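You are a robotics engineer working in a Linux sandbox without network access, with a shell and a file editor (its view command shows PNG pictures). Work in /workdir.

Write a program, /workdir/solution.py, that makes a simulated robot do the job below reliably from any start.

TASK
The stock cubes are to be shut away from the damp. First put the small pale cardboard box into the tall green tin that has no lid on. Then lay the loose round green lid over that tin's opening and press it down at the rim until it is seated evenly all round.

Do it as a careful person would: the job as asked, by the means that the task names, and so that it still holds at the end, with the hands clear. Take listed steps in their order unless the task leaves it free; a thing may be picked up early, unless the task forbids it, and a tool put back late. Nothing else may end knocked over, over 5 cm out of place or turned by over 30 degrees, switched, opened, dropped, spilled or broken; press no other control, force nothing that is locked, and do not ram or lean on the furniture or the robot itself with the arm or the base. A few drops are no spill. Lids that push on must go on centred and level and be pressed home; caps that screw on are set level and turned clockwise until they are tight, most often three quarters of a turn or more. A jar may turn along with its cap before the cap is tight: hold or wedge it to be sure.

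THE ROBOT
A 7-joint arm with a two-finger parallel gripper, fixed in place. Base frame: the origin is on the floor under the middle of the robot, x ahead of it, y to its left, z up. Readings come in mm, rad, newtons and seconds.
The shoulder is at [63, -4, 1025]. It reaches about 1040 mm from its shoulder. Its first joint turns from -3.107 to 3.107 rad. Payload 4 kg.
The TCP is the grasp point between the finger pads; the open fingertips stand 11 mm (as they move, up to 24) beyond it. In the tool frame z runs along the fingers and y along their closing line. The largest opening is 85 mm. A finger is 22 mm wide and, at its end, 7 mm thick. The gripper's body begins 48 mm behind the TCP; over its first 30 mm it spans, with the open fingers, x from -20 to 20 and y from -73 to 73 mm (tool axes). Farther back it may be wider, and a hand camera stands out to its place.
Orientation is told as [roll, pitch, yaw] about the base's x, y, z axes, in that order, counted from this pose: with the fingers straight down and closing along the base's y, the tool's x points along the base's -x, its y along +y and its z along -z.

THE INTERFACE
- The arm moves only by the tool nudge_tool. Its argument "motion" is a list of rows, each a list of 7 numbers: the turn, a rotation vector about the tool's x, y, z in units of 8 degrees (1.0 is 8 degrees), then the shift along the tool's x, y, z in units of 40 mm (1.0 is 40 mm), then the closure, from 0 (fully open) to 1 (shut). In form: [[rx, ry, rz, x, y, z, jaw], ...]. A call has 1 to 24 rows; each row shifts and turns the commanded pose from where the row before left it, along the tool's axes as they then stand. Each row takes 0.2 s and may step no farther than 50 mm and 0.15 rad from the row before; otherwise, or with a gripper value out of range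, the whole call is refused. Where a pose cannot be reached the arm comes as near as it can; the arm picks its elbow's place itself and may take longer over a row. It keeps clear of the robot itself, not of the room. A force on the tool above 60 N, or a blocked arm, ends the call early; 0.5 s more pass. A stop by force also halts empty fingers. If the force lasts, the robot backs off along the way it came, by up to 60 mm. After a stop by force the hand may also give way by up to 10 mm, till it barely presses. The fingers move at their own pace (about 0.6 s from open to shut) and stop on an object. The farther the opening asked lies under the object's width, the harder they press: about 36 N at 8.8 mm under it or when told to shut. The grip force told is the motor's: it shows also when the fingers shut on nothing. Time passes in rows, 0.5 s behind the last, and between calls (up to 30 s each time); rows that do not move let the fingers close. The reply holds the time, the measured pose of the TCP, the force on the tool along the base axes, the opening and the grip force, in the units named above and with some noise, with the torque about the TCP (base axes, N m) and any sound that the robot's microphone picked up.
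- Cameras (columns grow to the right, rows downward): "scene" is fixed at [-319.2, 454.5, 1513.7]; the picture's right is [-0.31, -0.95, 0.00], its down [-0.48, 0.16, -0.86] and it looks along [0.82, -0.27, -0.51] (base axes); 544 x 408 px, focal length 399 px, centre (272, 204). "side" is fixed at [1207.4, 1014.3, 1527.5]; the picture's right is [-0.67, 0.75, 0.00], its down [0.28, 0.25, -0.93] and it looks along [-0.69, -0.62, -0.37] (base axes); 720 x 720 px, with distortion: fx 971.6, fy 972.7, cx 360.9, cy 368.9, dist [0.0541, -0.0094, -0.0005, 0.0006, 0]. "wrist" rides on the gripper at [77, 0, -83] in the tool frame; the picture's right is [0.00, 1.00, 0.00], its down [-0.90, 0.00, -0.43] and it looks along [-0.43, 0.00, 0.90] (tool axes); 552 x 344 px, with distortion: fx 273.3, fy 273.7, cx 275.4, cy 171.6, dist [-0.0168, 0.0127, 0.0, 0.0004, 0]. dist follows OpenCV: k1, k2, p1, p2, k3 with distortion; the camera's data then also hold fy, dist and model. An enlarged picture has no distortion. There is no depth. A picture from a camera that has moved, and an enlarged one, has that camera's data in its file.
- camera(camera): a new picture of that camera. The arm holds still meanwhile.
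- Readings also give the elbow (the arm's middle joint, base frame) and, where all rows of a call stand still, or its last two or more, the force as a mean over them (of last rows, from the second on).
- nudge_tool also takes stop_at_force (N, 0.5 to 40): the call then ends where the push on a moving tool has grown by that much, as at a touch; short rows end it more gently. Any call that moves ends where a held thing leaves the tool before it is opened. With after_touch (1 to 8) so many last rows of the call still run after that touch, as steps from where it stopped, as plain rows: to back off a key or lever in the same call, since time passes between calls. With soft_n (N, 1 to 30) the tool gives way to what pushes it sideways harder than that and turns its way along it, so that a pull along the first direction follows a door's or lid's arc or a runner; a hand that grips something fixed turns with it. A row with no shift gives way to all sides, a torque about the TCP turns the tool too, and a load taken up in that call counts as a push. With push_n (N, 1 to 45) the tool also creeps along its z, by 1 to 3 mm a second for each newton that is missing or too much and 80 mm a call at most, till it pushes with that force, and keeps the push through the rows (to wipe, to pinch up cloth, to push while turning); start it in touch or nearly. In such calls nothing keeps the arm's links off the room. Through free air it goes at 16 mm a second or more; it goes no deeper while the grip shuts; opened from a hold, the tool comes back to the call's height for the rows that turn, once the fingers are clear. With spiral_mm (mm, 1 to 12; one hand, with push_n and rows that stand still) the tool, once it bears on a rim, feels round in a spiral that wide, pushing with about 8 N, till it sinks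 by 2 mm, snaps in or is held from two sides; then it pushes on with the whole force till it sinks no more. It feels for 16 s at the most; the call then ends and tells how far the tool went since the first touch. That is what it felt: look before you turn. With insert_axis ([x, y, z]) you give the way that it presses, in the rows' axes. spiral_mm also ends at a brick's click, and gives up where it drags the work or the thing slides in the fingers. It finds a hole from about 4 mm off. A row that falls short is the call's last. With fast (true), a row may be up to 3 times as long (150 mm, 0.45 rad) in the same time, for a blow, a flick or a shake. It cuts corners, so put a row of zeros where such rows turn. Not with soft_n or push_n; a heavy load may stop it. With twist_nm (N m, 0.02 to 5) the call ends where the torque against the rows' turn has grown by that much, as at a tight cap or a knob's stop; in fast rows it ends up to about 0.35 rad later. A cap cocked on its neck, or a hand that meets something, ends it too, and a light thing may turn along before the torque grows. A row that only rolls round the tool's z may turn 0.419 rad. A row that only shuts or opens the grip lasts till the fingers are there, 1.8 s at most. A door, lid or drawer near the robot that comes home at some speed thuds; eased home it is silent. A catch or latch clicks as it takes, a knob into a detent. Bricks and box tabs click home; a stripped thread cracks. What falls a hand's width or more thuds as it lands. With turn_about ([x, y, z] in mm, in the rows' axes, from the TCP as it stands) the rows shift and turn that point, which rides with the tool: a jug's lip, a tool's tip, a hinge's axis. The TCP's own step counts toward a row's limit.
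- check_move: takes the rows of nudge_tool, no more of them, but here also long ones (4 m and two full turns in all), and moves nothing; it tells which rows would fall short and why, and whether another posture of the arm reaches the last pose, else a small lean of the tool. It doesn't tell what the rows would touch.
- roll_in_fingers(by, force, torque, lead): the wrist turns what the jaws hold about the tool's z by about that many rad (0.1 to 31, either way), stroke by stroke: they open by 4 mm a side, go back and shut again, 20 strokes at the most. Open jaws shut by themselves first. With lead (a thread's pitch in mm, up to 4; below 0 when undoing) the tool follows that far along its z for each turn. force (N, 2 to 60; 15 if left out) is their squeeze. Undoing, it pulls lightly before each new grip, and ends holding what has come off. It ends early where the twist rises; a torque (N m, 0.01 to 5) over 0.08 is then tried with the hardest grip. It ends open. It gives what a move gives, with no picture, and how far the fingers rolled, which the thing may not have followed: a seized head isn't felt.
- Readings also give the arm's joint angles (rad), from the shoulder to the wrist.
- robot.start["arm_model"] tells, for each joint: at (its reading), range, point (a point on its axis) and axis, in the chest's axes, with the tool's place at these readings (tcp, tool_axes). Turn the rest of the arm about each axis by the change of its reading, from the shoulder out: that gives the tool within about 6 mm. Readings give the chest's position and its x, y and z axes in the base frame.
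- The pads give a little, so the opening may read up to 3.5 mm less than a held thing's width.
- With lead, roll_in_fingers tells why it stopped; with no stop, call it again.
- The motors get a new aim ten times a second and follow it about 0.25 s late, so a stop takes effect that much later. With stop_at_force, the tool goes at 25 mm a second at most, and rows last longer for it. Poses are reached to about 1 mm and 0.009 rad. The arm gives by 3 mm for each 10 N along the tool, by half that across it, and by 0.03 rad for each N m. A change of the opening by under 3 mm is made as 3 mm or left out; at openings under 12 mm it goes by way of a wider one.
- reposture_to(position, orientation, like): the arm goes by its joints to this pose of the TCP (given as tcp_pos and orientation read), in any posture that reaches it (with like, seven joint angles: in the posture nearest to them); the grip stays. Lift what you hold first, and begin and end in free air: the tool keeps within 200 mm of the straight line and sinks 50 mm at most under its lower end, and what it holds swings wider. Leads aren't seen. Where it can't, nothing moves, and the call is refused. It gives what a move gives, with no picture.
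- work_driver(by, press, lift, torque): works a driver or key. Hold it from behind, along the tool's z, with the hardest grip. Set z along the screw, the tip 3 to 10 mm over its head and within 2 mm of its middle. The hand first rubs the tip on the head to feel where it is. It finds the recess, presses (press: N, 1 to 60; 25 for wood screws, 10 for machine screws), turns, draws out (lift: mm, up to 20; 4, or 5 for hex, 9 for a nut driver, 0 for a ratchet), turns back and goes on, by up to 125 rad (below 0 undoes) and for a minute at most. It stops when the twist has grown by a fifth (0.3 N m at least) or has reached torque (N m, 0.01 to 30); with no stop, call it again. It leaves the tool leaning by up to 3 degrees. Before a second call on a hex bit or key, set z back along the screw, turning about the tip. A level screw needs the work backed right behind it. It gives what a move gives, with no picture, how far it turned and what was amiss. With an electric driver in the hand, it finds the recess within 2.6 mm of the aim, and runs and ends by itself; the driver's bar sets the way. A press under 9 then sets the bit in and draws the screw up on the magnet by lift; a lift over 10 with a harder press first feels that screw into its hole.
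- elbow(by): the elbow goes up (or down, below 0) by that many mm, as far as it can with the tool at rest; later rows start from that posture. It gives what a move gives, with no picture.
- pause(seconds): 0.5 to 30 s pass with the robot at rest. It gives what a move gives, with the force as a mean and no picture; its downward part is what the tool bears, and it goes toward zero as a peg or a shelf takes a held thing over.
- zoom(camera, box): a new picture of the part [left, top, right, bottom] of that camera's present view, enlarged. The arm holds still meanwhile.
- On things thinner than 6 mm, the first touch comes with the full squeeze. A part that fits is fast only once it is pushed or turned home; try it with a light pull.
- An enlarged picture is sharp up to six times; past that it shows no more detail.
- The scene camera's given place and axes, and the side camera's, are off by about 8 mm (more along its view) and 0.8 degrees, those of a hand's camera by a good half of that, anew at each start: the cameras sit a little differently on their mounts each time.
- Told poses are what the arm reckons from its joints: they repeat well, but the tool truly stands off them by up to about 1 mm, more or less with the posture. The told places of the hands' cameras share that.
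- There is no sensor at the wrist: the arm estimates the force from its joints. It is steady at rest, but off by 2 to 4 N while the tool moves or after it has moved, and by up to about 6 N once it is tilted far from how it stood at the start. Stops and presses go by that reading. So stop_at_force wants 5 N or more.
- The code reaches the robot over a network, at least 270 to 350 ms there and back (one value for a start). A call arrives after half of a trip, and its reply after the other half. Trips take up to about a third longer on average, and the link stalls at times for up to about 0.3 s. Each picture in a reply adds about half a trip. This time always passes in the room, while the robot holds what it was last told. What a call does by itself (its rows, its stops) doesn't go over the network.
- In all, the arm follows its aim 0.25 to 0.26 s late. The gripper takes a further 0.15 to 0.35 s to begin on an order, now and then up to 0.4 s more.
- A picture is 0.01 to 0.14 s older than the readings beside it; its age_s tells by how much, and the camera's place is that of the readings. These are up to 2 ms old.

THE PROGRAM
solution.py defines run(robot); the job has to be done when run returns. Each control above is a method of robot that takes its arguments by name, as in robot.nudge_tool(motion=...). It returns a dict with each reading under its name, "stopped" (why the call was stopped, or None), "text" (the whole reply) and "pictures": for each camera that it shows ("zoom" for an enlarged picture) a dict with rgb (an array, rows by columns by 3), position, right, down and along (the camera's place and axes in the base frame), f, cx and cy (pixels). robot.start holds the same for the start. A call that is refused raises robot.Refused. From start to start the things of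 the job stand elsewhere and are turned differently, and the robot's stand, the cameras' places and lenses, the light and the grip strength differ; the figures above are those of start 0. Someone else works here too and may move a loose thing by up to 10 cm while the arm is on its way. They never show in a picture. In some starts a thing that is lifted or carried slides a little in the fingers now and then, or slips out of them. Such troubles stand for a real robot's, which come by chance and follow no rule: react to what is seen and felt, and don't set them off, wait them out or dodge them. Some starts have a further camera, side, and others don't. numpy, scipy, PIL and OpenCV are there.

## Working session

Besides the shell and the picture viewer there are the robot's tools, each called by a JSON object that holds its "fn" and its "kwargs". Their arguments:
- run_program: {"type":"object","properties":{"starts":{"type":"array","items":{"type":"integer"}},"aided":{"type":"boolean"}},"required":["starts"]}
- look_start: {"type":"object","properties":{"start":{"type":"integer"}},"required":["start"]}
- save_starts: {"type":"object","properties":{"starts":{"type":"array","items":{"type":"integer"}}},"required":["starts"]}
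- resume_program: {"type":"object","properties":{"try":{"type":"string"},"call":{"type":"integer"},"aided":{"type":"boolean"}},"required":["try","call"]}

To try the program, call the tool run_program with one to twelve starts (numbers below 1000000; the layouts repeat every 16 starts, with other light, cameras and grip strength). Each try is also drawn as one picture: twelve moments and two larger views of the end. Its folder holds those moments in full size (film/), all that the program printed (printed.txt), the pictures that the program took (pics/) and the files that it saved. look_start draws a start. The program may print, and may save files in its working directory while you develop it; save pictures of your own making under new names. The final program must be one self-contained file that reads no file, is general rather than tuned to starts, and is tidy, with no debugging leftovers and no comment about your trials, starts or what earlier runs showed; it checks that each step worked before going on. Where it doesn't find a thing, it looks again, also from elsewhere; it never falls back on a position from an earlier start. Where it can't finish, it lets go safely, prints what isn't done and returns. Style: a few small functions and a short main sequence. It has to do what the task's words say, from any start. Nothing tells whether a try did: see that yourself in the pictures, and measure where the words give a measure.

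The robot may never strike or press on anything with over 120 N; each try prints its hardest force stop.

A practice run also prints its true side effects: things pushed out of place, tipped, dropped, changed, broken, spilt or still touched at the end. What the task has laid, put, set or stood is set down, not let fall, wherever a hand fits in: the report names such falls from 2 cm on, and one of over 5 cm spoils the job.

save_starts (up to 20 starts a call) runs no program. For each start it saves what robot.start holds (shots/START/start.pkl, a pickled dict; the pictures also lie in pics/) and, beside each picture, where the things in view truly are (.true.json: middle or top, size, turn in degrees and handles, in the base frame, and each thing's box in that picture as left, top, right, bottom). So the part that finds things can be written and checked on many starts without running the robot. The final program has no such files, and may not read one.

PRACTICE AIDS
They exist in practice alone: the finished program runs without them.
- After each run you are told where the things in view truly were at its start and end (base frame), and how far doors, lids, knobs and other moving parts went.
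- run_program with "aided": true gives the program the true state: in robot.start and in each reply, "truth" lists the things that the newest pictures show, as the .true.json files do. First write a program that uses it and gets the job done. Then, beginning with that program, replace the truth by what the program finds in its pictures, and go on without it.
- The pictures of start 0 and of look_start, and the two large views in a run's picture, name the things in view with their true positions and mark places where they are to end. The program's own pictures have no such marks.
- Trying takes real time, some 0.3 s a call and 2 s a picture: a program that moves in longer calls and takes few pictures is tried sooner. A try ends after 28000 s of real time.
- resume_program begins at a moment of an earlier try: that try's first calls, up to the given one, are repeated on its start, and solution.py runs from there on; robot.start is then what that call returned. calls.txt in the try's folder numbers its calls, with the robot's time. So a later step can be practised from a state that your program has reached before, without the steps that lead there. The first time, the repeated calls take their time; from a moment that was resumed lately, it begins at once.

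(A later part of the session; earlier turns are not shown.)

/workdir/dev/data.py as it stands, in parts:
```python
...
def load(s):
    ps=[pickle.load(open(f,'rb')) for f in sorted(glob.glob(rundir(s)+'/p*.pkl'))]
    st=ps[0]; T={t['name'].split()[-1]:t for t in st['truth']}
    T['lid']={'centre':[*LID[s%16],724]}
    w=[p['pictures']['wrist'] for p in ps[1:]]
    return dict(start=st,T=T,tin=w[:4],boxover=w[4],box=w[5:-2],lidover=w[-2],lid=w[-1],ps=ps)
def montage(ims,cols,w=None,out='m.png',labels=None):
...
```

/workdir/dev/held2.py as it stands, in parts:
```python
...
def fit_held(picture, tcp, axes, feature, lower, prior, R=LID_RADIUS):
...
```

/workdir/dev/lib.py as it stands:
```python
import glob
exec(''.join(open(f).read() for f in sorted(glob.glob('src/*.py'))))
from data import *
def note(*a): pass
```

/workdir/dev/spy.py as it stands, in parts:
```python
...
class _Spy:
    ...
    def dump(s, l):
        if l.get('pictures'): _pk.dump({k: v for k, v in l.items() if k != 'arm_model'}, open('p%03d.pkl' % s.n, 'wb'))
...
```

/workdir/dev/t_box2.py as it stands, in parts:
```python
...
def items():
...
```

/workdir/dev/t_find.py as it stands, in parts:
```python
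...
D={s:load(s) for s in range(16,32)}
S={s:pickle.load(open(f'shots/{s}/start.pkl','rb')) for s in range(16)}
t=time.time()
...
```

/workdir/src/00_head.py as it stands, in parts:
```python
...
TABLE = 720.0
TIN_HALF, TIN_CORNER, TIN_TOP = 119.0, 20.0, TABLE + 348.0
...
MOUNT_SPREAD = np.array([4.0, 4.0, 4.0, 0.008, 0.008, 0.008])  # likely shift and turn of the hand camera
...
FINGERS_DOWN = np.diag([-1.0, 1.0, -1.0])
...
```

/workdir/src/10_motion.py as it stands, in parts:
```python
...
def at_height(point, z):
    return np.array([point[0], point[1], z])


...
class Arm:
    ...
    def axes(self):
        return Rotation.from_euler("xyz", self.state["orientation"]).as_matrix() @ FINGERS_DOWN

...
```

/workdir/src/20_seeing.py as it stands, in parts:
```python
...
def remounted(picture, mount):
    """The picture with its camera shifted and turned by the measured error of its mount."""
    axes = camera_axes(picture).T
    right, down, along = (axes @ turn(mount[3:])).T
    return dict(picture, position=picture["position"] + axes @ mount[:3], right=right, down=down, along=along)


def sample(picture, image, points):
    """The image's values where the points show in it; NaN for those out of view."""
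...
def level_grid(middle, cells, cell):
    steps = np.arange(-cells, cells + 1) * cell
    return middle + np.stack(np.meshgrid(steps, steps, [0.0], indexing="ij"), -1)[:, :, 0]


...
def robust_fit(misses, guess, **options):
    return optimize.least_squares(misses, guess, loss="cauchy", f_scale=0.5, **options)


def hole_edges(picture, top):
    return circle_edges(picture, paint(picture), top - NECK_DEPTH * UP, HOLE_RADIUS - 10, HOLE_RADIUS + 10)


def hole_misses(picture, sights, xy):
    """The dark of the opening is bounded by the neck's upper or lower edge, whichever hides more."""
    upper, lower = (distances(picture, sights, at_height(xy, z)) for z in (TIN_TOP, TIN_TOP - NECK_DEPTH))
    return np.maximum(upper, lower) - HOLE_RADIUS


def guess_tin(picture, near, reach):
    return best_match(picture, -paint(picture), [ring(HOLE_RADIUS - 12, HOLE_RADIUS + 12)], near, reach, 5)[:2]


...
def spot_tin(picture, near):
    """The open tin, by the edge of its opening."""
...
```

```bash
cd /workdir && cat src/30_job.py; ls dev src runs | head -120; cat dev/spy.py dev/mk.sh
```

```text
# ---------------------------------------------------------------- finding

def tin_places(arm, near):
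    yield near
    yield guess_tin(arm.look("scene"), near, 400)[1]
    for swing in (0.0, 0.5, -0.5, 1.0, -1.0, 1.5, -1.5):
        yield at_height(SHOULDER + 480 * heading(bearing(near) + swing), TIN_TOP)


def find_tin(arm, near, yaw):
    """The open tin, measured from right above. Looks near the place first, then all round."""
    for place in tin_places(arm, near):
        with suppress(OutOfReach):
            for _ in range(3):
                arm.aim(place, 125, bearing(place) + yaw)
                tin = spot_tin(arm.look(), place)
                if tin is None:
                    break
                if apart(tin.top, place) < 25:
                    return tin
                place = tin.top
    raise Trouble("the open tin is nowhere to be seen")


def calibrate(arm, tin):
    """Measure how the hand camera sits on its mount, from four views of the tin's opening."""
    arm.mount, views = np.zeros(6), []
    for yaw, distance in ((-1.0, 160), (-2.4, 105), (-3.9, 160), (-5.2, 105)):
        arm.aim(tin.top + 30 * heading(bearing(tin.top) + yaw - np.pi / 2), distance, bearing(tin.top) + yaw)
        picture = arm.look()
        views.append((picture, hole_edges(picture, guess_tin(picture, tin.top, 150)[1])))

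    def misses(x):
        edges = [hole_misses(remounted(picture, x[2:] * MOUNT_SPREAD), sights, x[:2]) for picture, sights in views]
        return np.concatenate(edges + [x[2:] / 2] * 4)

    fit = robust_fit(misses, np.r_[tin.top[:2], np.zeros(6)])
    note("cal", fit.x.round(2), np.mean(np.abs(fit.fun) < 1))
    if np.mean(np.abs(fit.fun) < 1) < 0.75:
        raise Trouble("the hand camera's views of the tin do not agree")
    arm.mount = fit.x[2:] * MOUNT_SPREAD
    return Thing(at_height(fit.x, TIN_TOP), tin.yaw)


def survey(arm, _):
    guesses = [guess_tin(picture, at_height(SHOULDER, TIN_TOP), 800) for picture in arm.robot.start["pictures"].values()]
    near = max(guesses, key=lambda guess: guess[0])[1]
    arm.unwind(at_height(SHOULDER + 420 * heading(bearing(near)), CRUISE + 60), bearing(near) - 1.0)
    return calibrate(arm, find_tin(arm, near, -1.0))


def search(arm, spot, tin, side):
    """Look down all round the tin, from the given side on, and at its top, until the thing shows."""
    around = [at_height(tin.top + radius * heading(bearing(tin.top) + side * angle), TABLE)
              for radius, angle in SEARCH_PLACES]
    for place in around + [tin.top]:
        with suppress(OutOfReach):
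            arm.aim(place, CRUISE + 52 - place[2], bearing(tin.top, place))
            thing = spot(arm.look(), place)
            if thing is not None:
                return thing
    return None


def rated(grasps, tin):
    """The grasps that the arm can make, each with a rating for its ease and its room to the tin."""
    for point, axes, awkward in grasps:
        with suppress(OutOfReach):
            axes = leaned(point, axes)
            room = clearance(point, axes, tin)
            if room > 4 and abs(last_joint(point, yaw_of(axes))) < 2.8:
                yield Grasp(point, axes, min(room, 30) + min(room, 60) / 20 - awkward - 40 * abs(axes[2, 1]))


def close_in(arm, thing, spot, grasps, tin):
    """Hover over the best grasp until a last look confirms the thing's place; gives both."""
    for _ in range(4):
        best = max(rated(grasps(thing), tin), key=lambda grasp: grasp.rating, default=None)
        if best is None:
            raise Trouble("the hand cannot get at it")
        note("grasp", clearance(best.point, best.axes, tin), best.rating, best.point, tilt_of(best.axes[:, 2]))
        arm.travel(best.point + 90 * UP, best.axes)
        before, thing = thing, spot(arm.look(), thing.top)
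        if thing is None:
            break
        alike = [grasp for grasp in rated(grasps(thing), tin)
                 if apart(grasp.point, best.point) < 15 and np.trace(grasp.axes.T @ best.axes) > 2.85]
        if alike and thing.size == before.size:
            return thing, max(alike, key=lambda grasp: np.trace(grasp.axes.T @ best.axes))
    raise Trouble("it is no longer where it was seen")


# ---------------------------------------------------------------- the box

def box_grasps(box):
    """Grips across the box from above, upright or leaning."""
    point = box.top - min(15, box.size[2] - 22) * UP
    for flip, pitch, roll in product((0, np.pi), (0, 0.25, -0.25, 0.5, -0.5), (0, 0.2, -0.2, 0.4, -0.4)):
        tilt = pitch * heading(box.yaw + np.pi / 2) + roll * heading(box.yaw)
        yield point, tool_axes(box.yaw + flip, tilt), 20 * abs(pitch) + 10 * abs(roll)


def take_box(arm, box, tin):
    box, (point, axes, _) = close_in(arm, box, spot_box, box_grasps, tin)
    width = box.size[1]
    arm.grip(width + 32)
    arm.move(point + 45 * UP, axes)
    if arm.touch(point, 4):
        arm.move(arm.tcp + 6 * UP)
    if arm.tcp[2] > point[2] + 20:
        raise Trouble("the fingers met something on the way down to the box")
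    arm.take(width - 7, width - 4, width + 10)
    arm.rise()


def drop_in(arm, tin):
    """Lower the box as deep as the hand fits through the neck and let go; tells if it was heard to land."""
    axes = tool_axes(bearing(tin.top) + 2.0)
    arm.move(at_height(tin.top, CRUISE), axes)
    arm.move(tin.top + 80 * UP, axes)
    if arm.touch(tin.top - 70 * UP, 5) and arm.tcp[2] > TIN_TOP:
        raise Trouble("the box met the tin on the way in")
    arm.sounds = ""
    arm.release()
    arm.rise()
    return "thud" in arm.sounds


def look_down(arm, tin, distance, yaw):
    arm.grip(FULL_GAP)
    arm.aim(tin.top, distance, bearing(tin.top) + yaw)
    return arm.look()


def stow_box(arm, tin):
    arm.grip(FULL_GAP)
    box, landed = search(arm, spot_box, tin, -1), False
    if box is not None:
        take_box(arm, box, tin)
        tin = find_tin(arm, tin.top, 2.0)
        landed = drop_in(arm, tin)
    if not (shows_box(look_down(arm, tin, 100, 2.0), tin) or landed):
        raise Trouble("the box is nowhere to be seen")
    return tin


# ---------------------------------------------------------------- the lid

def lid_grasps(lid):
    """Pinches of the rim, with the lid lying along the tool's y."""
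    for swing in (0, -0.4, 0.4, -0.8, 0.8, -1.2, 1.2, -1.6, -2.0):
        inward = bearing(lid.top) + swing
        yield lid.top - RIM_RADIUS * heading(inward) + PINCH_DEPTH * UP, tool_axes(inward - np.pi / 2), 5 * abs(swing)


def take_lid(arm, tin):
    lid = search(arm, spot_lid, tin, 1)
    if lid is None:
        raise Trouble("the lid is nowhere to be seen")
    lid, (point, axes, _) = close_in(arm, lid, spot_lid, lid_grasps, tin)
    arm.grip(28)
    arm.move(point + 15 * UP, axes)
    if arm.touch(point) and arm.tcp[2] > point[2] + 2:
        raise Trouble("the fingers did not come down astride the lid's rim")
    arm.take(0, 5, 13)
    arm.move(arm.tcp + 25 * UP)
    arm.move(at_height(arm.tcp + 25 * heading(bearing(lid.top, tin.top)), CRUISE))


def put_on(arm, tin):
    """Bring the held lid level over the opening and set it down there."""
    middle, normal = spot_held_lid(arm.look(), arm.tcp, arm.axes)
    tin = find_tin(arm, tin.top, -np.pi / 2)
    axes = tool_axes(bearing(tin.top) - np.pi / 2)
    axes = turn(-tilt_of(axes @ normal)) @ axes
    point = tin.top - axes @ middle + OFFSET()
    arm.move(point + 40 * UP, axes)
    arm.move(point + 18 * UP, axes)
    touched = arm.touch(point - 2 * UP)
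    note("laid", touched, arm.tcp - point)
    arm.release()
    arm.move(arm.tcp + 30 * UP)
    return tin


def poise(arm, middle, radius, direction):
    """Hold the shut fingertips over a place on a circle, lying along it; gives the TCP that puts them there."""
    place = middle + radius * heading(direction)
    yaw = min(direction + np.pi / 2, direction - np.pi / 2, key=lambda yaw: abs(last_joint(place, yaw)))
    axes = leaned(place + 22 * UP, tool_axes(yaw), (0.0, 0.0, FINGERTIP))
    tcp = place - FINGERTIP * axes[:, 2]
    arm.move(at_height(arm.tcp, max(arm.tcp[2], tcp[2] + 22)))
    arm.move(tcp + 22 * UP, axes)
    arm.move(tcp + 14 * UP, axes)
    return tcp


def feel(arm, middle, radius, direction):
    """Rest the shut fingertips lightly on a place of the tin's top; gives the height there."""
    if not arm.touch(poise(arm, middle, radius, direction) - 12 * UP):
        raise Trouble("the fingertips did not find the tin's top where it was seen")
    t = arm.tip_height
    arm.push(6)
    note("felt", t - arm.tip_height) if abs(t - arm.tip_height) > 0.6 else None
    return arm.tip_height


def lay_lid(arm, tin):
    for _ in range(5):
        picture = look_down(arm, tin, 170, -np.pi / 2)
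        outline = spot_outline(picture, tin.top, 110)
        tin = outline if apart(outline.top, tin.top) > 5 else tin
        lid = spot_laid_lid(picture, tin)
        if lid is None:
            take_lid(arm, tin)
            tin = put_on(arm, tin)
        elif apart(lid.top, tin.top) > 6:
            arm.grip(0)
            feel(arm, lid.top, 0, bearing(lid.top))
            arm.drag((tin.top - lid.top) * (1 - 2 / apart(lid.top, tin.top)))
            arm.back_off()
        else:
            return tin
    raise Trouble("the lid would not come to lie over the opening")


def press_rim(arm, tin, direction, level):
    """Press firmly just inside the rim, where the tin's top is at that level; gives the depth that stays."""
    tcp = poise(arm, at_height(tin.top, level), PRESS_RADIUS, direction)
    arm.follow([(tcp - (HOME_DEPTH + 1) * UP, arm.axes)], 2)
    first = arm.tip_height
    if level - arm.tip_height < LAID_DEPTH - 1:  # it rides on the neck here
        arm.drag(-4 * heading(direction))
        note("dragged", arm.tip_height - level)
    for force in (20, 45, 5):
        arm.push(force)
        note("force", arm.state["force"]) if force == 45 else None
        if level - arm.tip_height > HOME_DEPTH + 5:
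            raise Trouble("the lid is not where it was seen")
    depth = level - arm.tip_height
    arm.back_off()
    note("pressed", first - level, -depth)
    return depth


def seat_lid(arm, tin):
    """Press all round the rim, till the lid stays at its full depth everywhere."""
    arm.grip(0)
    corners = tin.yaw + np.pi / 4 + np.arange(4) * np.pi / 2
    heights = np.array([feel(arm, tin.top, CORNER_RADIUS, corner) for corner in corners])
    levels = heights.mean() + (heights - np.roll(heights, 2)) / 2 * PRESS_RADIUS / CORNER_RADIUS
    note("plate", heights - TIN_TOP)
    for _ in range(2):
        depths = [press_rim(arm, tin, corner, level) for corner, level in zip(corners, levels)]
        if min(depths) > (LAID_DEPTH + HOME_DEPTH) / 2:
            arm.rise()
            look_down(arm, tin, 170, -np.pi / 2)
            return tin
    raise Trouble("the lid does not lie at its full depth all round")


def shut_tin(arm, tin):
    return seat_lid(arm, lay_lid(arm, tin))


# ---------------------------------------------------------------- the job

def let_go(arm):
    """Set any load down where it was taken, and lift the hand clear."""
    with suppress(Trouble):
        if arm.load:
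            point, axes, _ = arm.load
            arm.travel(point + 50 * UP, axes)
            arm.touch(point, 3)
    with suppress(Trouble):
        arm.release()
        arm.rise()


def persist(step, arm, tin):
    for tries_left in reversed(range(8)):
        try:
            return step(arm, tin)
        except Trouble as trouble:
            note("TROUBLE", trouble)
            let_go(arm)
            if not tries_left:
                raise


def run(robot):
    steps = {"find the tin": survey, "put the box into the tin": stow_box, "seat the lid on the tin": shut_tin}
    arm, tin = Arm(robot), None
    for index, step in enumerate(steps.values()):
        try:
            tin = persist(step, arm, tin)
        except Trouble as trouble:
            print(f"Not done: {', '.join(list(steps)[index:])} ({trouble}).")
            return
    print("The box is in the tin, and the lid is seated all round.")
dev:
base.py
cal.py
collect.py
data.py
e1.py
e10.py
e11.py
e12.py
e13.py
e14.py
e15.py
e16.py
e17.py
e2.py
e3.py
e4.py
e5.py
e6.py
e7.py
e8.py
e9.py
grips.py
held.py
held2.py
lib.py
lidfit.py
lids.py
m1.py
m2.py
m3.py
m4.py
mk.sh
mont.py
moves.py
presses.py
rep.py
side12.py
spy.py
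t_box.py
t_box2.py
t_cal.py
t_find.py
t_in.py
t_laid.py
t_prof.py
t_yel.py
track.py
var.sh

runs:
002_start1
003_start12
004_start12
005_start12
006_start12
007_start12
008_start12
009_start12
010_start12
011_start12
012_start12
013_start12
014_start12
015_start12
016_start12
017_start12
018_start12
019_start12
020_start12
021_start12
022_start12
023_start12
024_start12
025_start12
026_start16
026_start25
026_start27
027_start16
027_start17
027_start18
027_start19
027_start20
027_start21
027_start22
027_start23
028_start17
028_start18
028_start23
028_start24
028_start25
028_start26
028_start27
028_start28
028_start29
028_start30
028_start31
029_start28
030_start28
031_start28
032_start16
032_start17
032_start18
032_start23
032_start25
032_start26
032_start27
032_start30
033_start16
034_start23
035_start18
036_start27
037_start23
038_start18
039_start23
040_start16
041_start18
042_start23
043_start16
044_start27


import pickle as _pk
np.set_printoptions(suppress=True, precision=2, linewidth=200)
def _things(l):
    return [(t['name'].split()[-1], t.get('centre'), t.get('yaw'), t.get('tilt')) for t in l.get('truth', []) if t['name'].split()[-1] in ('box', 'tin', 'lid')]
class _Spy:
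    def __init__(s, r): s.r = r; s.start = r.start; s.Refused = r.Refused; s.n = 0; s.log = open('log.txt', 'w'); s.dump(r.start); s.last = r.start
    def dump(s, l):
        if l.get('pictures'): _pk.dump({k: v for k, v in l.items() if k != 'arm_model'}, open('p%03d.pkl' % s.n, 'wb'))
    def __getattr__(s, n):
        def f(**k):
            l = getattr(s.r, n)(**k); s.n += 1
            import sys
            fr = sys._getframe(1); names = []
            while fr and fr.f_code.co_name != '_run': names.append(fr.f_code.co_name); fr = fr.f_back
            extra = [x[:110] for x in l['text'].split('\n') if x.startswith(('heard', 'out of'))]
            where = '/'.join(x for x in names[:0:-1][1:] if x not in ('follow', 'call'))
            if 'tcp_pos' in l:
                s.last = l
                print(s.n, l.get('time'), where, n[:5], {a: (b if a != 'motion' else len(b)) for a, b in k.items()}, l.get('tcp_pos'), l.get('orientation'), 'F', l.get('force'), 'gap', l.get('finger_gap'), l.get('grip_force'), 'J', np.round(l.get('joint angles'), 1).tolist(), (l['stopped'] or '')[:70], extra or '', file=s.log, flush=True)
            else:
                print(s.n, where, n, k, extra or '', _things(l) or '', file=s.log, flush=True)
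            s.dump({**{q: s.last.get(q) for q in ('tcp_pos', 'orientation', 'finger_gap')}, **l, 'where': where})
            return l
        return f
_main = run
def _run(robot):
    global _log
    spy = _Spy(robot); _log = spy.log
    return _main(spy)
def note(*a): print('   #', *[round(float(x), 2) if isinstance(x, float) else x for x in a], file=_log, flush=True)
run = _run
def OFFSET(): return np.zeros(3)
cd /workdir && cat src/*.py $@ dev/spy.py > solution.py
```

```bash
cd /workdir && cat dev/held2.py dev/held.py dev/rep.py dev/cal.py
```

```text
import sys; sys.path.insert(0,'dev')
from held import *
def fit_held(picture, tcp, axes, feature, lower, prior, R=LID_RADIUS):
    def pose(x):
        lid = Rotation.from_euler("zyx", x[..., :3]).as_matrix()
        return np.array([0, -5, PINCH_DEPTH]) + x[..., 2:] * [0, 1, 1] + LID_RADIUS * lid[..., 1], lid

    def misses(x):
        middle, lid = pose(x)
        ds = [distances(picture, sights, middle + z * lid[:, 2], lid[:, 2]) for z in (0, lower)]
        return np.r_[2 * (np.minimum(*ds) - R), np.repeat(x[3:] / prior, 8), np.repeat(x[1] / ROLL, 8)]

    right, down, along = camera_axes(picture) @ axes
    picture = dict(picture, position=(picture["position"] - tcp) @ axes, right=right, down=down, along=along)
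    image = feature(picture)
    guesses = np.array(list(product(np.arange(-0.24, 0.25, 0.03), np.arange(-0.12, 0.13, 0.04), np.arange(-0.1, 0.6, 0.03), [0], [0])))
    middles, lids = pose(guesses)
    circles = lids @ spokes(48).T
    rim, outside = (sample(picture, image, middles[:, None] + r * circles.transpose(0, 2, 1)) for r in (83, 89))
    x = guesses[np.argmax(np.clip(np.nan_to_num(rim - outside), -0.2, 0.2).sum(1))]
    for span in (7, 4):
        middle, lid = pose(x)
        sights = circle_edges(picture, image, middle, LID_RADIUS + span, LID_RADIUS - span, lid[:, 2])
        fit = robust_fit(misses, x, x_scale=[0.01, 0.01, 0.01, 1, 1]); x = fit.x
    return *pose(x), np.sum(np.abs(fit.fun[:-24]) < 1), len(sights), x
ROLL=float(os.environ.get('ROLL',100))
if __name__=='__main__':
  np.set_printoptions(suppress=True,linewidth=200)
  C=list(cases(sys.argv[1:]))
  for feature in (paint,):
    for lower in (0,4):
      for prior in (4,1.5,.7):
        for over in (0,1):
            E=[];Q=[]
            for f,w,p,tcp,axes,t in C:
                if ('find_tin' in w)!=over: continue
                m,lid,a,b,x=fit_held(p,tcp,axes,feature,lower,prior)
                E.append(m+3*lid[:,2]-axes.T@(np.array(t['centre'])-tcp)); Q.append((a,a/b))
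            E=np.array(E); print(feature.__name__,lower,prior,'over' if over else 'lift',len(E),'mean',E.mean(0).round(1),'sd',E.std(0).round(1),'max',np.abs(E[:,:2]).max(0).round(1),np.min(Q,0).round(2))
import sys; sys.path.insert(0,'dev')
from lib import *
import re
def note(*a): pass
def cases(pats):
    for d in sorted(sum((glob.glob(f'runs/{p}_start*') for p in pats),[])):
        txt=open(d+'/log.txt').read(); m=re.search(r'# cal \[([^\]]*)\]',txt)
        if not m: continue
        mount=np.array(m.group(1).split(),float)[2:]*MOUNT_SPREAD
        for f in sorted(glob.glob(d+'/p*.pkl')):
            l=pickle.load(open(f,'rb')); w=l.get('where','')
            t=[t for t in l.get('truth',[]) if t['name'].endswith('lid')]
            if 'put_on' in w and t and 'wrist' in l['pictures']:
                axes=Rotation.from_euler('xyz',l['orientation']).as_matrix()@FINGERS_DOWN
                yield f,w,remounted(l['pictures']['wrist'],mount),np.array(l['tcp_pos']),axes,t[0]
if __name__=='__main__':
    ims=[]
    for f,w,p,tcp,axes,t in cases(sys.argv[1:]):
        true=axes.T@(np.array(t['centre'])-tcp)
        if 'find_tin' in w: print('      over tin: true',true.round(1)); ims.append(p['rgb']); continue
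        m,n=spot_held_lid(p,tcp,axes); ims.append(p['rgb'])
        print(f[5:],'true',true.round(1),'err',(m+3.75*n-true).round(1),'tilt',t['tilt'],np.degrees(np.arccos((axes@n)[2]*-1)).round(1))
    montage(ims[-8:],2)
import sys,glob,re
for d in sorted(glob.glob(f'runs/{sys.argv[1]}_start*'),key=lambda x:int(x.split('start')[1])):
    if len(sys.argv)>2 and d.split('start')[1] not in sys.argv[2:]: continue
    L=open(d+'/log.txt').read().split('\n'); out=[]; lid=None
    for l in L:
        m=re.search(r"\('lid', (\[.*?\]), [-\d.]+, (\d+)\)",l)
        if m: lid=(m.group(1).replace('.0','').replace(',',''),m.group(2))
        if 'heard' in l and not l.startswith('   #'): out.append('{%s@%s}'%(re.search(r'heard: ([^\']*)',l).group(1),l.split()[0]))
        if not l.startswith('   #'): continue
        w=l[5:]; v=w.replace('[',' ').replace(']',' ').replace(',',' ').split()
        if w.startswith('cal'): out.append('cal '+v[-1])
        elif w.startswith(('tin fit','lid fit')): out.append('('+'/'.join(v[-2:])+')')
        elif w.startswith(('tin','lid ','box')): out.append(v[0][0]+v[1])
        elif w.startswith('outline'):
            if max(abs(float(v[2])),abs(float(v[3])))>4: out.append('OUTLINE '+w[8:])
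        elif w.startswith('grasp'): out.append('room%d'%float(v[1]))
        elif w.startswith('laid lid'): out.append('on %s/%s(%.0f,%.0f)'%(v[2],v[3],float(v[4]),float(v[5]))+(' T%s'%lid[0] if lid and float(v[2])>.1 else ''))
        elif w.startswith('pressed'): out.append('%.1f>%.1f'%(float(v[1]),float(v[2])))
        elif w.startswith('force'): out.append('F%d'%(float(v[1])**2+float(v[2])**2)**.5)
        elif w.startswith('held'): out.append('held '+' '.join(v[1:8]))
        elif w.startswith('laid'): out.append('laid%s %.1f'%('' if v[1]=='True' else ' NOTOUCH',float(v[4])))
        elif w.startswith('plate'): out.append('plate '+' '.join('%.1f'%float(x) for x in v[1:]))
        else: out.append('| '+w)
    print(d.split('start')[1]+':',re.sub(r' +',' ',' '.join(out)),'END',*(lid or []))
import sys; sys.path.insert(0,'dev')
from lib import *
np.set_printoptions(suppress=True,linewidth=200,precision=2)
def calviews(d):
    ls=[pickle.load(open(f,'rb')) for f in sorted(glob.glob(d+'/p0[0-2]*.pkl')+glob.glob(d+'/p09*.pkl')+glob.glob(d+'/p08*.pkl'))]
    ls=[l for l in ls if 'calibrate' in l.get('where','')][:4]
    T=[t for t in ls[0]['truth'] if t['name'].endswith('tin')][0]
    return [l['pictures']['wrist'] for l in ls],at_height(T['centre'],TIN_TOP)
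if __name__=='__main__':
  ims=[]
  for d in sys.argv[1:]:
    P,top=calviews(d)
    views=[(p,hole_edges(p,guess_tin(p,top,150)[1])) for p in P]
    def misses(x): return np.concatenate([hole_misses(remounted(p,x[2:]*MOUNT_SPREAD),s,x[:2]) for p,s in views]+[x[2:]/2]*4)
    fit=robust_fit(misses,np.r_[top[:2],np.zeros(6)]); x=fit.x
    print(d,x[:2]-top[:2],x[2:],fit.cost)
    for p,s in views:
        r=hole_misses(remounted(p,x[2:]*MOUNT_SPREAD),s,x[:2]); print('  ',len(r),np.mean(np.abs(r)<1).round(2),np.std(r).round(2))
        im=cv2.resize(p['rgb'],None,fx=1.5,fy=1.5)
        for v,e in zip(s,r): cv2.circle(im,(int(1.5*(p['cx']+p['f']*v[0]/v[2])),int(1.5*(p['cy']+p['f']*v[1]/v[2]))),1,(255,0,0) if abs(e)>1 else (255,255,255),-1)
        ims.append(im)
  montage(ims,2)
```

View /workdir/start0/pics/000_scene.png

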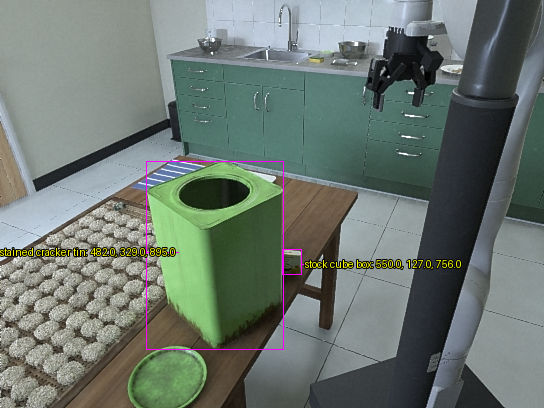

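```bash
cd /workdir && python dev/rep.py 061; ls runs/061_start47 | grep -v pkl; cat dev/lib.py; ls shots | head -50 | tr '\n' ' '
```

```text
40: t0.28 (95/95) cal 0.95 b0.78 room30 b0.83 {thud@24} | TROUBLE the load slipped out of the fingers b0.8 room31 b0.86 | TROUBLE the load slipped out of the fingers b0.8 room34 b0.9 | TROUBLE the load slipped out of the fingers b0.77 room38 b0.88 {thud@63} | TROUBLE the load slipped out of the fingers b0.63 room32 b0.41 t0.1 (66/72) {thud@83} | inside 0.14129798 on 0.04/0.49(82,22) l0.3 (72/120) room73 l0.34 (114/114) {thud@104} | TROUBLE the load slipped out of the fingers on 0.04/0.45(81,22) l0.03 l0.02 l0.02 l0.02 l0.03 l0.02 l0.03 l0.04 l0.02 l0.01 l0.01 l0.04 | TROUBLE the lid is nowhere to be seen OUTLINE 0.31 [ 2. -6. 0.] on 0.04/0.45(81,28) l0.03 l0.02 l0.02 l0.01 l0.03 l0.02 l0.03 l0.06 l0.01 l0.01 l0.01 l0.04 | TROUBLE the lid is nowhere to be seen on 0.04/0.47(82,22) l0.03 l0.02 l0.02 l0.02 l0.03 l0.02 l0.03 l0.05 l0.02 l0.01 l0.01 l0.04 | TROUBLE the lid is nowhere to be seen on 0.04/0.47(82,22) l0.03 l0.02 l0.02 l0.02 l0.03 l0.02 l0.03 l0.05 l0.01 l0.01 l0.01 l0.04 | TROUBLE the lid is nowhere to be seen on 0.04/0.46(82,22) l0.03 l0.02 l0.02 l0.02 l0.03 l0.02 l0.03 l0.05 l0.01 l0.01 l0.01 l0.04 | TROUBLE the lid is nowhere to be seen on 0.04/0.47(82,22) l0.04 l0.02 l0.02 l0.02 l0.03 l0.02 l0.03 l0.04 l0.02 l0.01 l0.01 l0.03 | TROUBLE the lid is nowhere to be seen on 0.04/0.47(82,21) l0.03 l0.02 l0.02 l0.03 l0.03 l0.02 l0.03 l0.05 l0.01 l0.01 l0.01 l0.04 | TROUBLE the lid is nowhere to be seen END [325 537 724] 0
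41: t0.18 (64/73) t0.34 (75/111) cal 0.87 b0.65 room52 b0.57 t0.2 (89/90) {thud@32} | inside 0.10368776 on 0.04/0.38(-14,-76) l0.33 (84/120) room104 l0.33 (112/112) held 9.7 -0.3 -2.6 -0.3 -0.3 30 44 t0.06 (55/56) laid 6.2 on 0.16/0.15(0,0) T[564 328 1070] plate 1.1 -0.1 0.2 0.5 F4 {snap@97} -3.0>-5.0 F5 -4.5>-4.4 F6 -4.3>-4.3 F8 -4.9>-5.4 END [565 328 1068] 1
42: t0.44 (120/120) cal 0.96 b0.62 room32 b0.55 t0.22 (96/96) {thud@34} | inside 0.09538801 on 0.06/0.46(75,2) l0.35 (99/120) room90 l0.34 (112/112) held 5.3 -0.2 -2.5 0.8 0.5 35 45 t0.08 (66/66) laid 5.2 on 0.14/0.16(-2,0) T[431 276 1068] plate -0.4 -0.2 -0.2 -0.4 F2 {snap@96} -3.0>-4.9 F5 -4.9>-5.0 F5 -5.1>-5.2 F4 -4.8>-4.9 END [432 277 1066] 0
43: t0.42 (71/120) t0.42 (71/120) t0.37 (72/120) cal 0.87 b0.75 room106 b0.81 t0.25 (107/107) {thud@33} | inside 0.10749214 on 0.03/0.44(-16,-74) l0.34 (119/120) room139 l0.34 (115/115) | TROUBLE the load slipped out of the fingers on 0.04/0.47(-16,-74) l0.34 (116/120) room141 l0.33 (114/114) held 11.9 -0.5 0.4 -1.7 0.4 53 64 t0.09 (74/74) laid 5.3 on 0.13/0.17(0,0) T[593 292 1070] plate 1.1 -0.2 -0.2 0.4 F3 {snap@115} -3.3>-5.0 F3 -4.2>-4.5 F1 -4.2>-4.4 F5 -5.0>-5.2 END [594 292 1068] 1
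44: t0.45 (115/120) t0.41 (114/120) cal 0.92 b0.61 room32 b0.71 {thud@26} | TROUBLE the load slipped out of the fingers b0.75 room37 b0.6 | TROUBLE the load slipped out of the fingers b0.75 room37 b0.6 | TROUBLE the fingers met something on the way down to the box b0.68 room40 b0.64 t0.16 (66/68) {thud@71} | inside 0.03922401 on 0.06/0.58(58,48) l0.32 (78/120) room71 l0.35 (114/114) | TROUBLE the load slipped out of the fingers on 0.06/0.57(58,48) l0.32 (84/120) room77 l0.35 (113/113) held 16. -1.4 -5.3 0.2 -0.6 42 60 t0.1 (76/76) laid 7.2 on 0.16/0.2(-2,2) T[460 312 1070] plate -0.2 -0.1 -0.1 -0.5 | dragged -2.87 F4 {snap@153} -0.6>-4.8 F6 -4.7>-5.0 F4 -4.8>-4.8 F3 -4.5>-4.7 END [462 311 1066] 0
45: t0.4 (91/120) cal 0.91 b0.68 room48 b0.78 t0.26 (105/105) {thud@33} | inside 0.085598536 on 0.04/0.49(75,-12) l0.33 (65/120) room112 l0.34 (115/115) held 4.2 -0.5 -6.7 -1. 0.2 32 46 t0.1 (69/71) laid 5.0 on 0.16/0.19(0,0) T[507 244 1068] plate -0.5 -0.5 -0.5 -0.7 F5 {snap@96} -3.1>-5.0 F6 -4.8>-5.0 F3 -5.0>-5.0 F4 -4.8>-4.9 END [507 244 1066] 0
46: t0.32 (116/116) cal 0.96 b0.63 room37 b0.62 t0.24 (104/105) {thud@32} | inside 0.082791105 on 0.06/0.47(-60,-48) l0.32 (69/120) room59 l0.34 (112/112) held 11.8 -0.4 -0.1 -1. -0.1 57 65 t0.09 (75/76) laid 6.3 on 0.14/0.14(0,0) T[418 346 1068] plate -0.1 -0.3 -0.1 -0.2 F2 {snap@95} -3.1>-4.8 F6 -4.8>-4.8 F4 -4.7>-4.8 F1 -4.7>-4.5 END [418 346 1066] 0
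47: t0.25 (103/103) cal 0.83 b0.63 room40 b0.58 t0.21 (106/106) {thud@31} | inside 0.0787286 on 0.03/0.4(75,16) l0.31 (114/120) room89 l0.32 (112/114) held 13.2 -1.4 -1.3 -1.9 0.2 51 63 t0.07 (68/69) laid 5.2 on 0.13/0.17(-3,6) T[463 347 1069] on 0.13/0.17(-2,4) T[464 346 1069] plate -0.7 -0.6 -0.6 -1.2 | dragged 0.87 F3 0.8>0.5 | dragged -1.54 F12 -1.4>-1.5 | TROUBLE the lid is not where it was seen on 0.05/0.15(88,10) on 0.12/0.13(0,12) T[465 351 1069] on 0.12/0.15(0,12) T[466 350 1069] on 0.12/0.14(0,12) T[466 350 1069] on 0.13/0.17(0,12) T[466 350 1069] | TROUBLE the lid would not come to lie over the opening on 0.12/0.15(0,10) T[466 350 1069] on 0.13/0.16(0,12) T[466 350 1069] on 0.13/0.15(0,12) T[466 350 1069] on 0.12/0.14(0,10) T[466 350 1069] on 0.12/0.15(0,12) T[466 350 1069] | TROUBLE the lid would not come to lie over the opening on 0.13/0.14(0,12) T[466 350 1069] on 0.14/0.15(0,12) T[466 350 1069] on 0.13/0.14(0,12) T[466 350 1069] on 0.12/0.14(0,12) T[466 350 1069] on 0.12/0.15(0,10) T[466 350 1069] | TROUBLE the lid would not come to lie over the opening on 0.14/0.15(0,12) T[466 350 1069] on 0.13/0.14(0,10) T[466 350 1069] on 0.13/0.15(0,12) T[466 350 1069] on 0.13/0.14(0,10) T[466 350 1069] on 0.12/0.14(0,10) T[466 350 1069] | TROUBLE the lid would not come to lie over the opening on 0.13/0.15(0,10) T[466 350 1069] on 0.13/0.14(0,10) T[466 350 1069] on 0.12/0.14(0,10) T[466 350 1069] on 0.13/0.14(0,10) T[466 350 1069] on 0.12/0.13(0,10) T[466 350 1069] | TROUBLE the lid would not come to lie over the opening on 0.13/0.14(0,10) T[466 350 1069] on 0.13/0.15(0,10) T[466 350 1069] on 0.13/0.15(0,12) T[466 350 1069] on 0.14/0.16(0,10) T[466 350 1069] on 0.12/0.14(0,10) T[466 350 1069] | TROUBLE the lid would not come to lie over the opening on 0.13/0.14(0,12) T[466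 350 1069] on 0.13/0.15(0,10) T[466 350 1069] on 0.13/0.15(0,12) T[466 350 1069] on 0.12/0.13(0,12) T[466 350 1069] on 0.13/0.15(0,10) T[466 350 1069] | TROUBLE the lid would not come to lie over the opening END [466 350 1069] 7
calls.txt
film
film.png
log.txt
pics
printed.txt
solution.py
import glob
exec(''.join(open(f).read() for f in sorted(glob.glob('src/*.py'))))
from data import *
def note(*a): pass
0 1 10 11 12 13 14 15 2 3 4 5 6 7 8 9 
```

```bash
cd /workdir && cat dev/data.py; cat > dev/top.py <<'E'
import sys; sys.path.insert(0,'dev')
from lib import *
ims=[]
for s in range(16):
    st=pickle.load(open(f'shots/{s}/start.pkl','rb'))
    import json
    T=json.load(open(glob.glob(f'shots/{s}/pics/*scene*.true.json')[0]))
    T=T if isinstance(T,list) else T.get('things',T)
    p=st['pictures']['side'] if 'side' in st['pictures'] else st['pictures']['scene']
    g=level_grid(np.array([400,300,TABLE]),150,5)
    im=np.stack([np.nan_to_num(sample(p,p['rgb'][...,c].astype(float),g)) for c in range(3)],-1).astype(np.uint8)
    im=np.ascontiguousarray(im[::-1,::-1])
    cv2.circle(im,(150+60,150+68),5,(255,0,0),-1)
    cv2.putText(im,str(s),(5,20),0,.7,(255,255,0),2)
    ims.append(im)
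montage(ims,4)
E
python dev/top.py
```

```text
import pickle, glob, os, numpy as np, cv2
LID={0:(290,502),1:(219,573),2:(255,537),3:(219,502),4:(255,467),5:(219,502),6:(219,573),7:(219,573),8:(325,537),9:(325,537),10:(219,502),11:(325,537),12:(255,537),13:(255,467),14:(219,573),15:(255,537)}
def rundir(s): return f'runs/028_start{s}' if os.path.exists(f'runs/028_start{s}') else f'runs/027_start{s}'
def load(s):
    ps=[pickle.load(open(f,'rb')) for f in sorted(glob.glob(rundir(s)+'/p*.pkl'))]
    st=ps[0]; T={t['name'].split()[-1]:t for t in st['truth']}
    T['lid']={'centre':[*LID[s%16],724]}
    w=[p['pictures']['wrist'] for p in ps[1:]]
    return dict(start=st,T=T,tin=w[:4],boxover=w[4],box=w[5:-2],lidover=w[-2],lid=w[-1],ps=ps)
def montage(ims,cols,w=None,out='m.png',labels=None):
    o=[]
    for i,im in enumerate(ims):
        if im.ndim==2: im=np.dstack([im]*3)
        im=np.clip(im,0,255).astype(np.uint8)[:,:,::-1].copy()
        if w: im=cv2.resize(im,(w,int(im.shape[0]*w/im.shape[1])),interpolation=cv2.INTER_AREA)
        if labels: cv2.putText(im,str(labels[i]),(3,14),0,0.5,(0,0,255),1)
        o.append(im)
    W=max(x.shape[1] for x in o); rows=[]
    for i in range(0,len(o),cols):
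        r=o[i:i+cols]; row=np.zeros((max(x.shape[0] for x in r),W*cols,3),np.uint8)
        for j,x in enumerate(r): row[:x.shape[0],j*W:j*W+x.shape[1]]=x
        rows.append(row)
    cv2.imwrite(out,np.vstack(rows))
```

View /workdir/m.png

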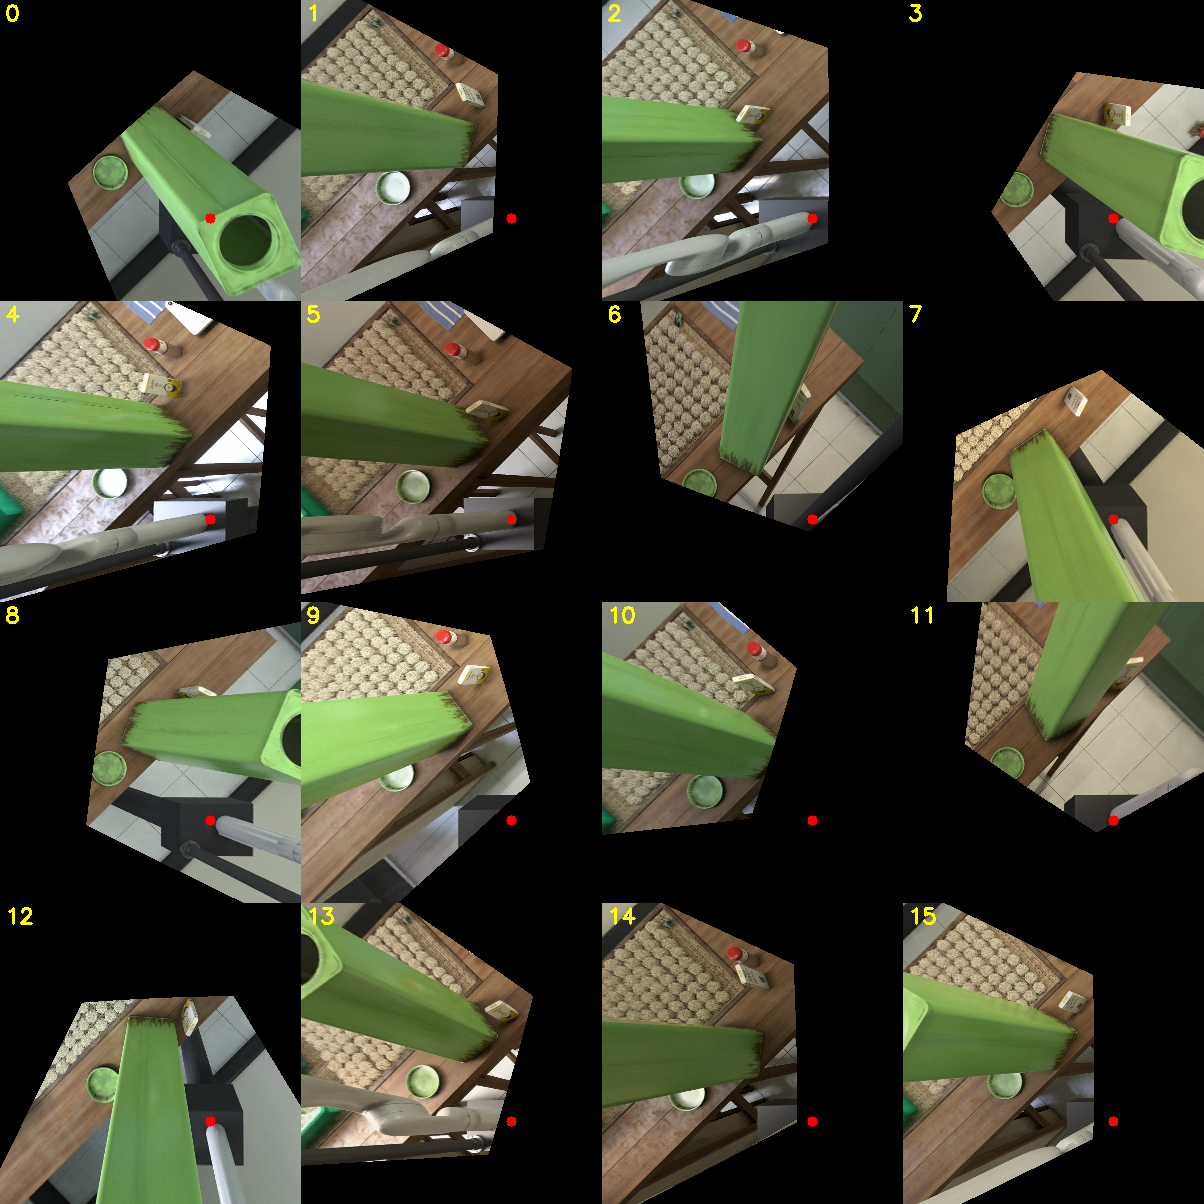

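```bash
cd /workdir && cat > dev/cal2.py <<'E'
import sys; sys.path.insert(0,'dev')
from cal import *
from held2 import fit_held
import held2; held2.ROLL=0.04
from multiprocessing import Pool
def variants(views, top0):
    out={}
    def mk(k,n):
        def misses(x): return np.concatenate([hole_misses(remounted(p,x[2:]*MOUNT_SPREAD),s,x[:2]) for p,s in views]+[x[2:]/k]*n)
        return misses
    g=np.r_[top0[:2],np.zeros(6)]
    out['old']=robust_fit(mk(2,4),g).x
    out['wide']=robust_fit(mk(8,64),g).x
    out['wide2']=robust_fit(mk(8,256),g).x
    out['wide3']=robust_fit(mk(8,640),g).x
    return out
def one(d):
    try:
        ls=[pickle.load(open(f,'rb')) for f in sorted(glob.glob(d+'/p*.pkl'))]
        cal=[l for l in ls if 'calibrate' in l.get('where','')][:4]
        if len(cal)<4: return None
        i=[k for k,l in enumerate(ls) if l is cal[0]][0]
        T=[t for t in cal[0]['truth'] if t['name'].endswith('tin')][0]; top=at_height(T['centre'],TIN_TOP)
        top0=spot_tin(ls[i-1]['pictures']['wrist'],top).top
        P=[l['pictures']['wrist'] for l in cal]
        views=[(p,hole_edges(p,guess_tin(p,top0,150)[1])) for p in P]
        V=variants(views,top0); R={}
        over=[l for l in ls if 'put_on' in l.get('where','') and 'find_tin' in l['where']]
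        for k,x in V.items():
            e=[np.nan]*4
            if over:
                l=over[-1]; p=remounted(l['pictures']['wrist'],x[2:]*MOUNT_SPREAD); tcp=np.array(l['tcp_pos']); axes=Rotation.from_euler('xyz',l['orientation']).as_matrix()@FINGERS_DOWN
                tr={t['name'].split()[-1]:t for t in l['truth']}
                tin=spot_tin(p,top); m,lid,a,b,_=fit_held(p,tcp,axes,paint,0,4,85)
                if 'lid' in tr and tin is not None:
                    el=m+3*lid[:,2]-axes.T@(np.array(tr['lid']['centre'])-tcp)
                    et=axes.T@(tin.top-at_height(tr['tin']['centre'],TIN_TOP))
                    e=[*et[:2],*(et-el)[:2]]
            R[k]=np.r_[x[:2]-top[:2],x[2:],e]
        return d,T['tilt'],R
    except Exception as ex: return None
if __name__=='__main__':
    ds=sorted(sum((glob.glob(f'runs/{p}_start*') for p in sys.argv[1:]),[]))
    res=[r for r in Pool(4).map(one,ds) if r]
    pickle.dump(res,open('dev/cal2.pkl','wb'))
    for d,t,R in res: print(d[5:],t,'old',R['old'][[0,1,7,8,9,10,11]].round(1),'wide2',R['wide2'][[0,1,7,8,9,10,11]].round(1))
    for k in res[0][2]:
        A=np.array([R[k] for d,t,R in res if not t]); print(k,len(A),'mean',np.nanmean(A,0).round(1),'sd',np.nanstd(A,0).round(2))
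E
nproc; time python dev/cal2.py 032 04? 05? 061 2>&1 | tail -50
```

```text
2
032_start16 1 old [-1.1  0.3 -0.1  nan  nan  nan  nan] wide2 [-1.1  0.3  0.1  nan  nan  nan  nan]
032_start17 0 old [0.6 1.2 0.  nan nan nan nan] wide2 [0.6 1.2 0.  nan nan nan nan]
032_start18 0 old [ 0.  -0.1 -0.3  nan  nan  nan  nan] wide2 [ 0.  -0.1 -0.1  nan  nan  nan  nan]
032_start23 0 old [0.1 0.5 0.3 nan nan nan nan] wide2 [0.1 0.5 0.2 nan nan nan nan]
032_start25 1 old [-0.3 -1.4 -0.2  nan  nan  nan  nan] wide2 [-0.3 -1.4 -0.1  nan  nan  nan  nan]
032_start26 0 old [-0.2  1.5  0.1  nan  nan  nan  nan] wide2 [-0.2  1.5  0.2  nan  nan  nan  nan]
032_start27 1 old [-0.1 -1.6 -0.5  nan  nan  nan  nan] wide2 [-0.1 -1.6 -0.2  nan  nan  nan  nan]
032_start30 0 old [-0.5 -0.  -0.5  nan  nan  nan  nan] wide2 [-0.5 -0.  -0.2  nan  nan  nan  nan]
051_start32 1 old [ 0.5 -0.7 -0.5 -0.7  0.6  0.5 -0.2] wide2 [ 0.4 -0.7 -0.1 -0.6  0.6  0.8 -0.5]
051_start33 0 old [-0.3 -0.3 -0.1  0.6 -0.6  0.3 -0.6] wide2 [-0.3 -0.3  0.   0.3 -0.5  0.4 -0.7]
051_start34 0 old [-1.1  0.3 -0.8  0.9 -0.5 -0.2 -0.2] wide2 [-1.1  0.3 -0.2  1.  -0.5  0.8  0.2]
051_start35 0 old [ 0.6  1.4 -0.3  nan  nan  nan  nan] wide2 [ 0.6  1.4 -0.1  nan  nan  nan  nan]
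051_start36 0 old [-0.5  1.2  0.2  0.9  0.2 -1.4 -0.4] wide2 [-0.5  1.2  0.2  0.9  0.2 -0.5 -0.6]
051_start37 0 old [-0.1 -1.2 -0.  -0.6 -0.6  0.8  0.6] wide2 [-0.1 -1.2  0.1 -0.7 -0.7  1.5  0.5]
051_start38 0 old [-0.1 -0.3 -0.2  0.3  0.1  1.4 -0.4] wide2 [-0.1 -0.3  0.   0.4  0.1  1.9 -0.3]
051_start39 0 old [ 1.1  1.1 -0.1  0.1  2.2  0.9  0.5] wide2 [ 1.1  1.1 -0.1  0.1  2.3  1.2  0.6]
061_start40 0 old [-1.2  0.6  0.2  nan  nan  nan  nan] wide2 [-1.2  0.6  0.1  nan  nan  nan  nan]
061_start41 1 old [-0.9 -0.8 -0.3  0.4 -1.5 -0.2 -2.7] wide2 [-0.9 -0.8 -0.   0.5 -1.6  0.1 -2.5]
061_start42 0 old [-0.5  2.6  0.   3.   1.5  2.3  1.1] wide2 [-0.5  2.6  0.1  3.   1.4  2.6  1.2]
061_start43 1 old [-1.5 -2.   0.5 -0.3 -2.1  1.2 -0.8] wide2 [-1.5 -2.1  0.2 -0.3 -2.2  1.1 -1.6]
061_start44 0 old [ 1.5  1.2 -0.1  0.3  2.   0.6 -0.4] wide2 [ 1.5  1.2 -0.   0.3  2.   0.8 -0.5]
061_start45 0 old [-0.1 -0.1  0.3  0.2 -0.2  0.  -0.5] wide2 [-0.2 -0.1  0.1  0.1 -0.2 -0.1 -0.4]
061_start46 0 old [-0.7 -1.  -0.3  0.2 -0.9 -0.2 -0.5] wide2 [-0.7 -1.  -0.   0.2 -0.8 -0.4 -0.3]
061_start47 0 old [ 1.3 -0.3  1.1 -0.7  1.7  1.3  1.6] wide2 [ 1.4 -0.3  0.3 -1.1  1.7  1.3  1.3]
old 18 mean [-0.   0.5  0.4  0.2  0.2 -0.4  0.2 -0.   0.5  0.4  0.5  0.1] sd [0.74 0.95 0.56 0.49 1.   0.8  0.47 0.39 0.95 1.12 0.94 0.71]
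wide 18 mean [-0.   0.5  0.4  0.2  0.2 -0.4  0.2 -0.   0.4  0.4  0.6  0. ] sd [0.74 0.95 0.55 0.49 1.   0.75 0.46 0.29 0.98 1.12 0.84 0.69]
wide2 18 mean [-0.   0.5  0.4  0.2  0.2 -0.3  0.2  0.   0.4  0.5  0.9  0.1] sd [0.74 0.95 0.54 0.48 1.   0.55 0.37 0.12 1.   1.11 0.92 0.68]
wide3 18 mean [-0.   0.5  0.4  0.3  0.2 -0.2  0.2  0.   0.4  0.4  1.   0.1] sd [0.75 0.95 0.53 0.49 0.99 0.41 0.31 0.08 1.01 1.13 0.78 0.68]
real	0m12.212s
user	0m20.963s
sys	0m1.775s
```

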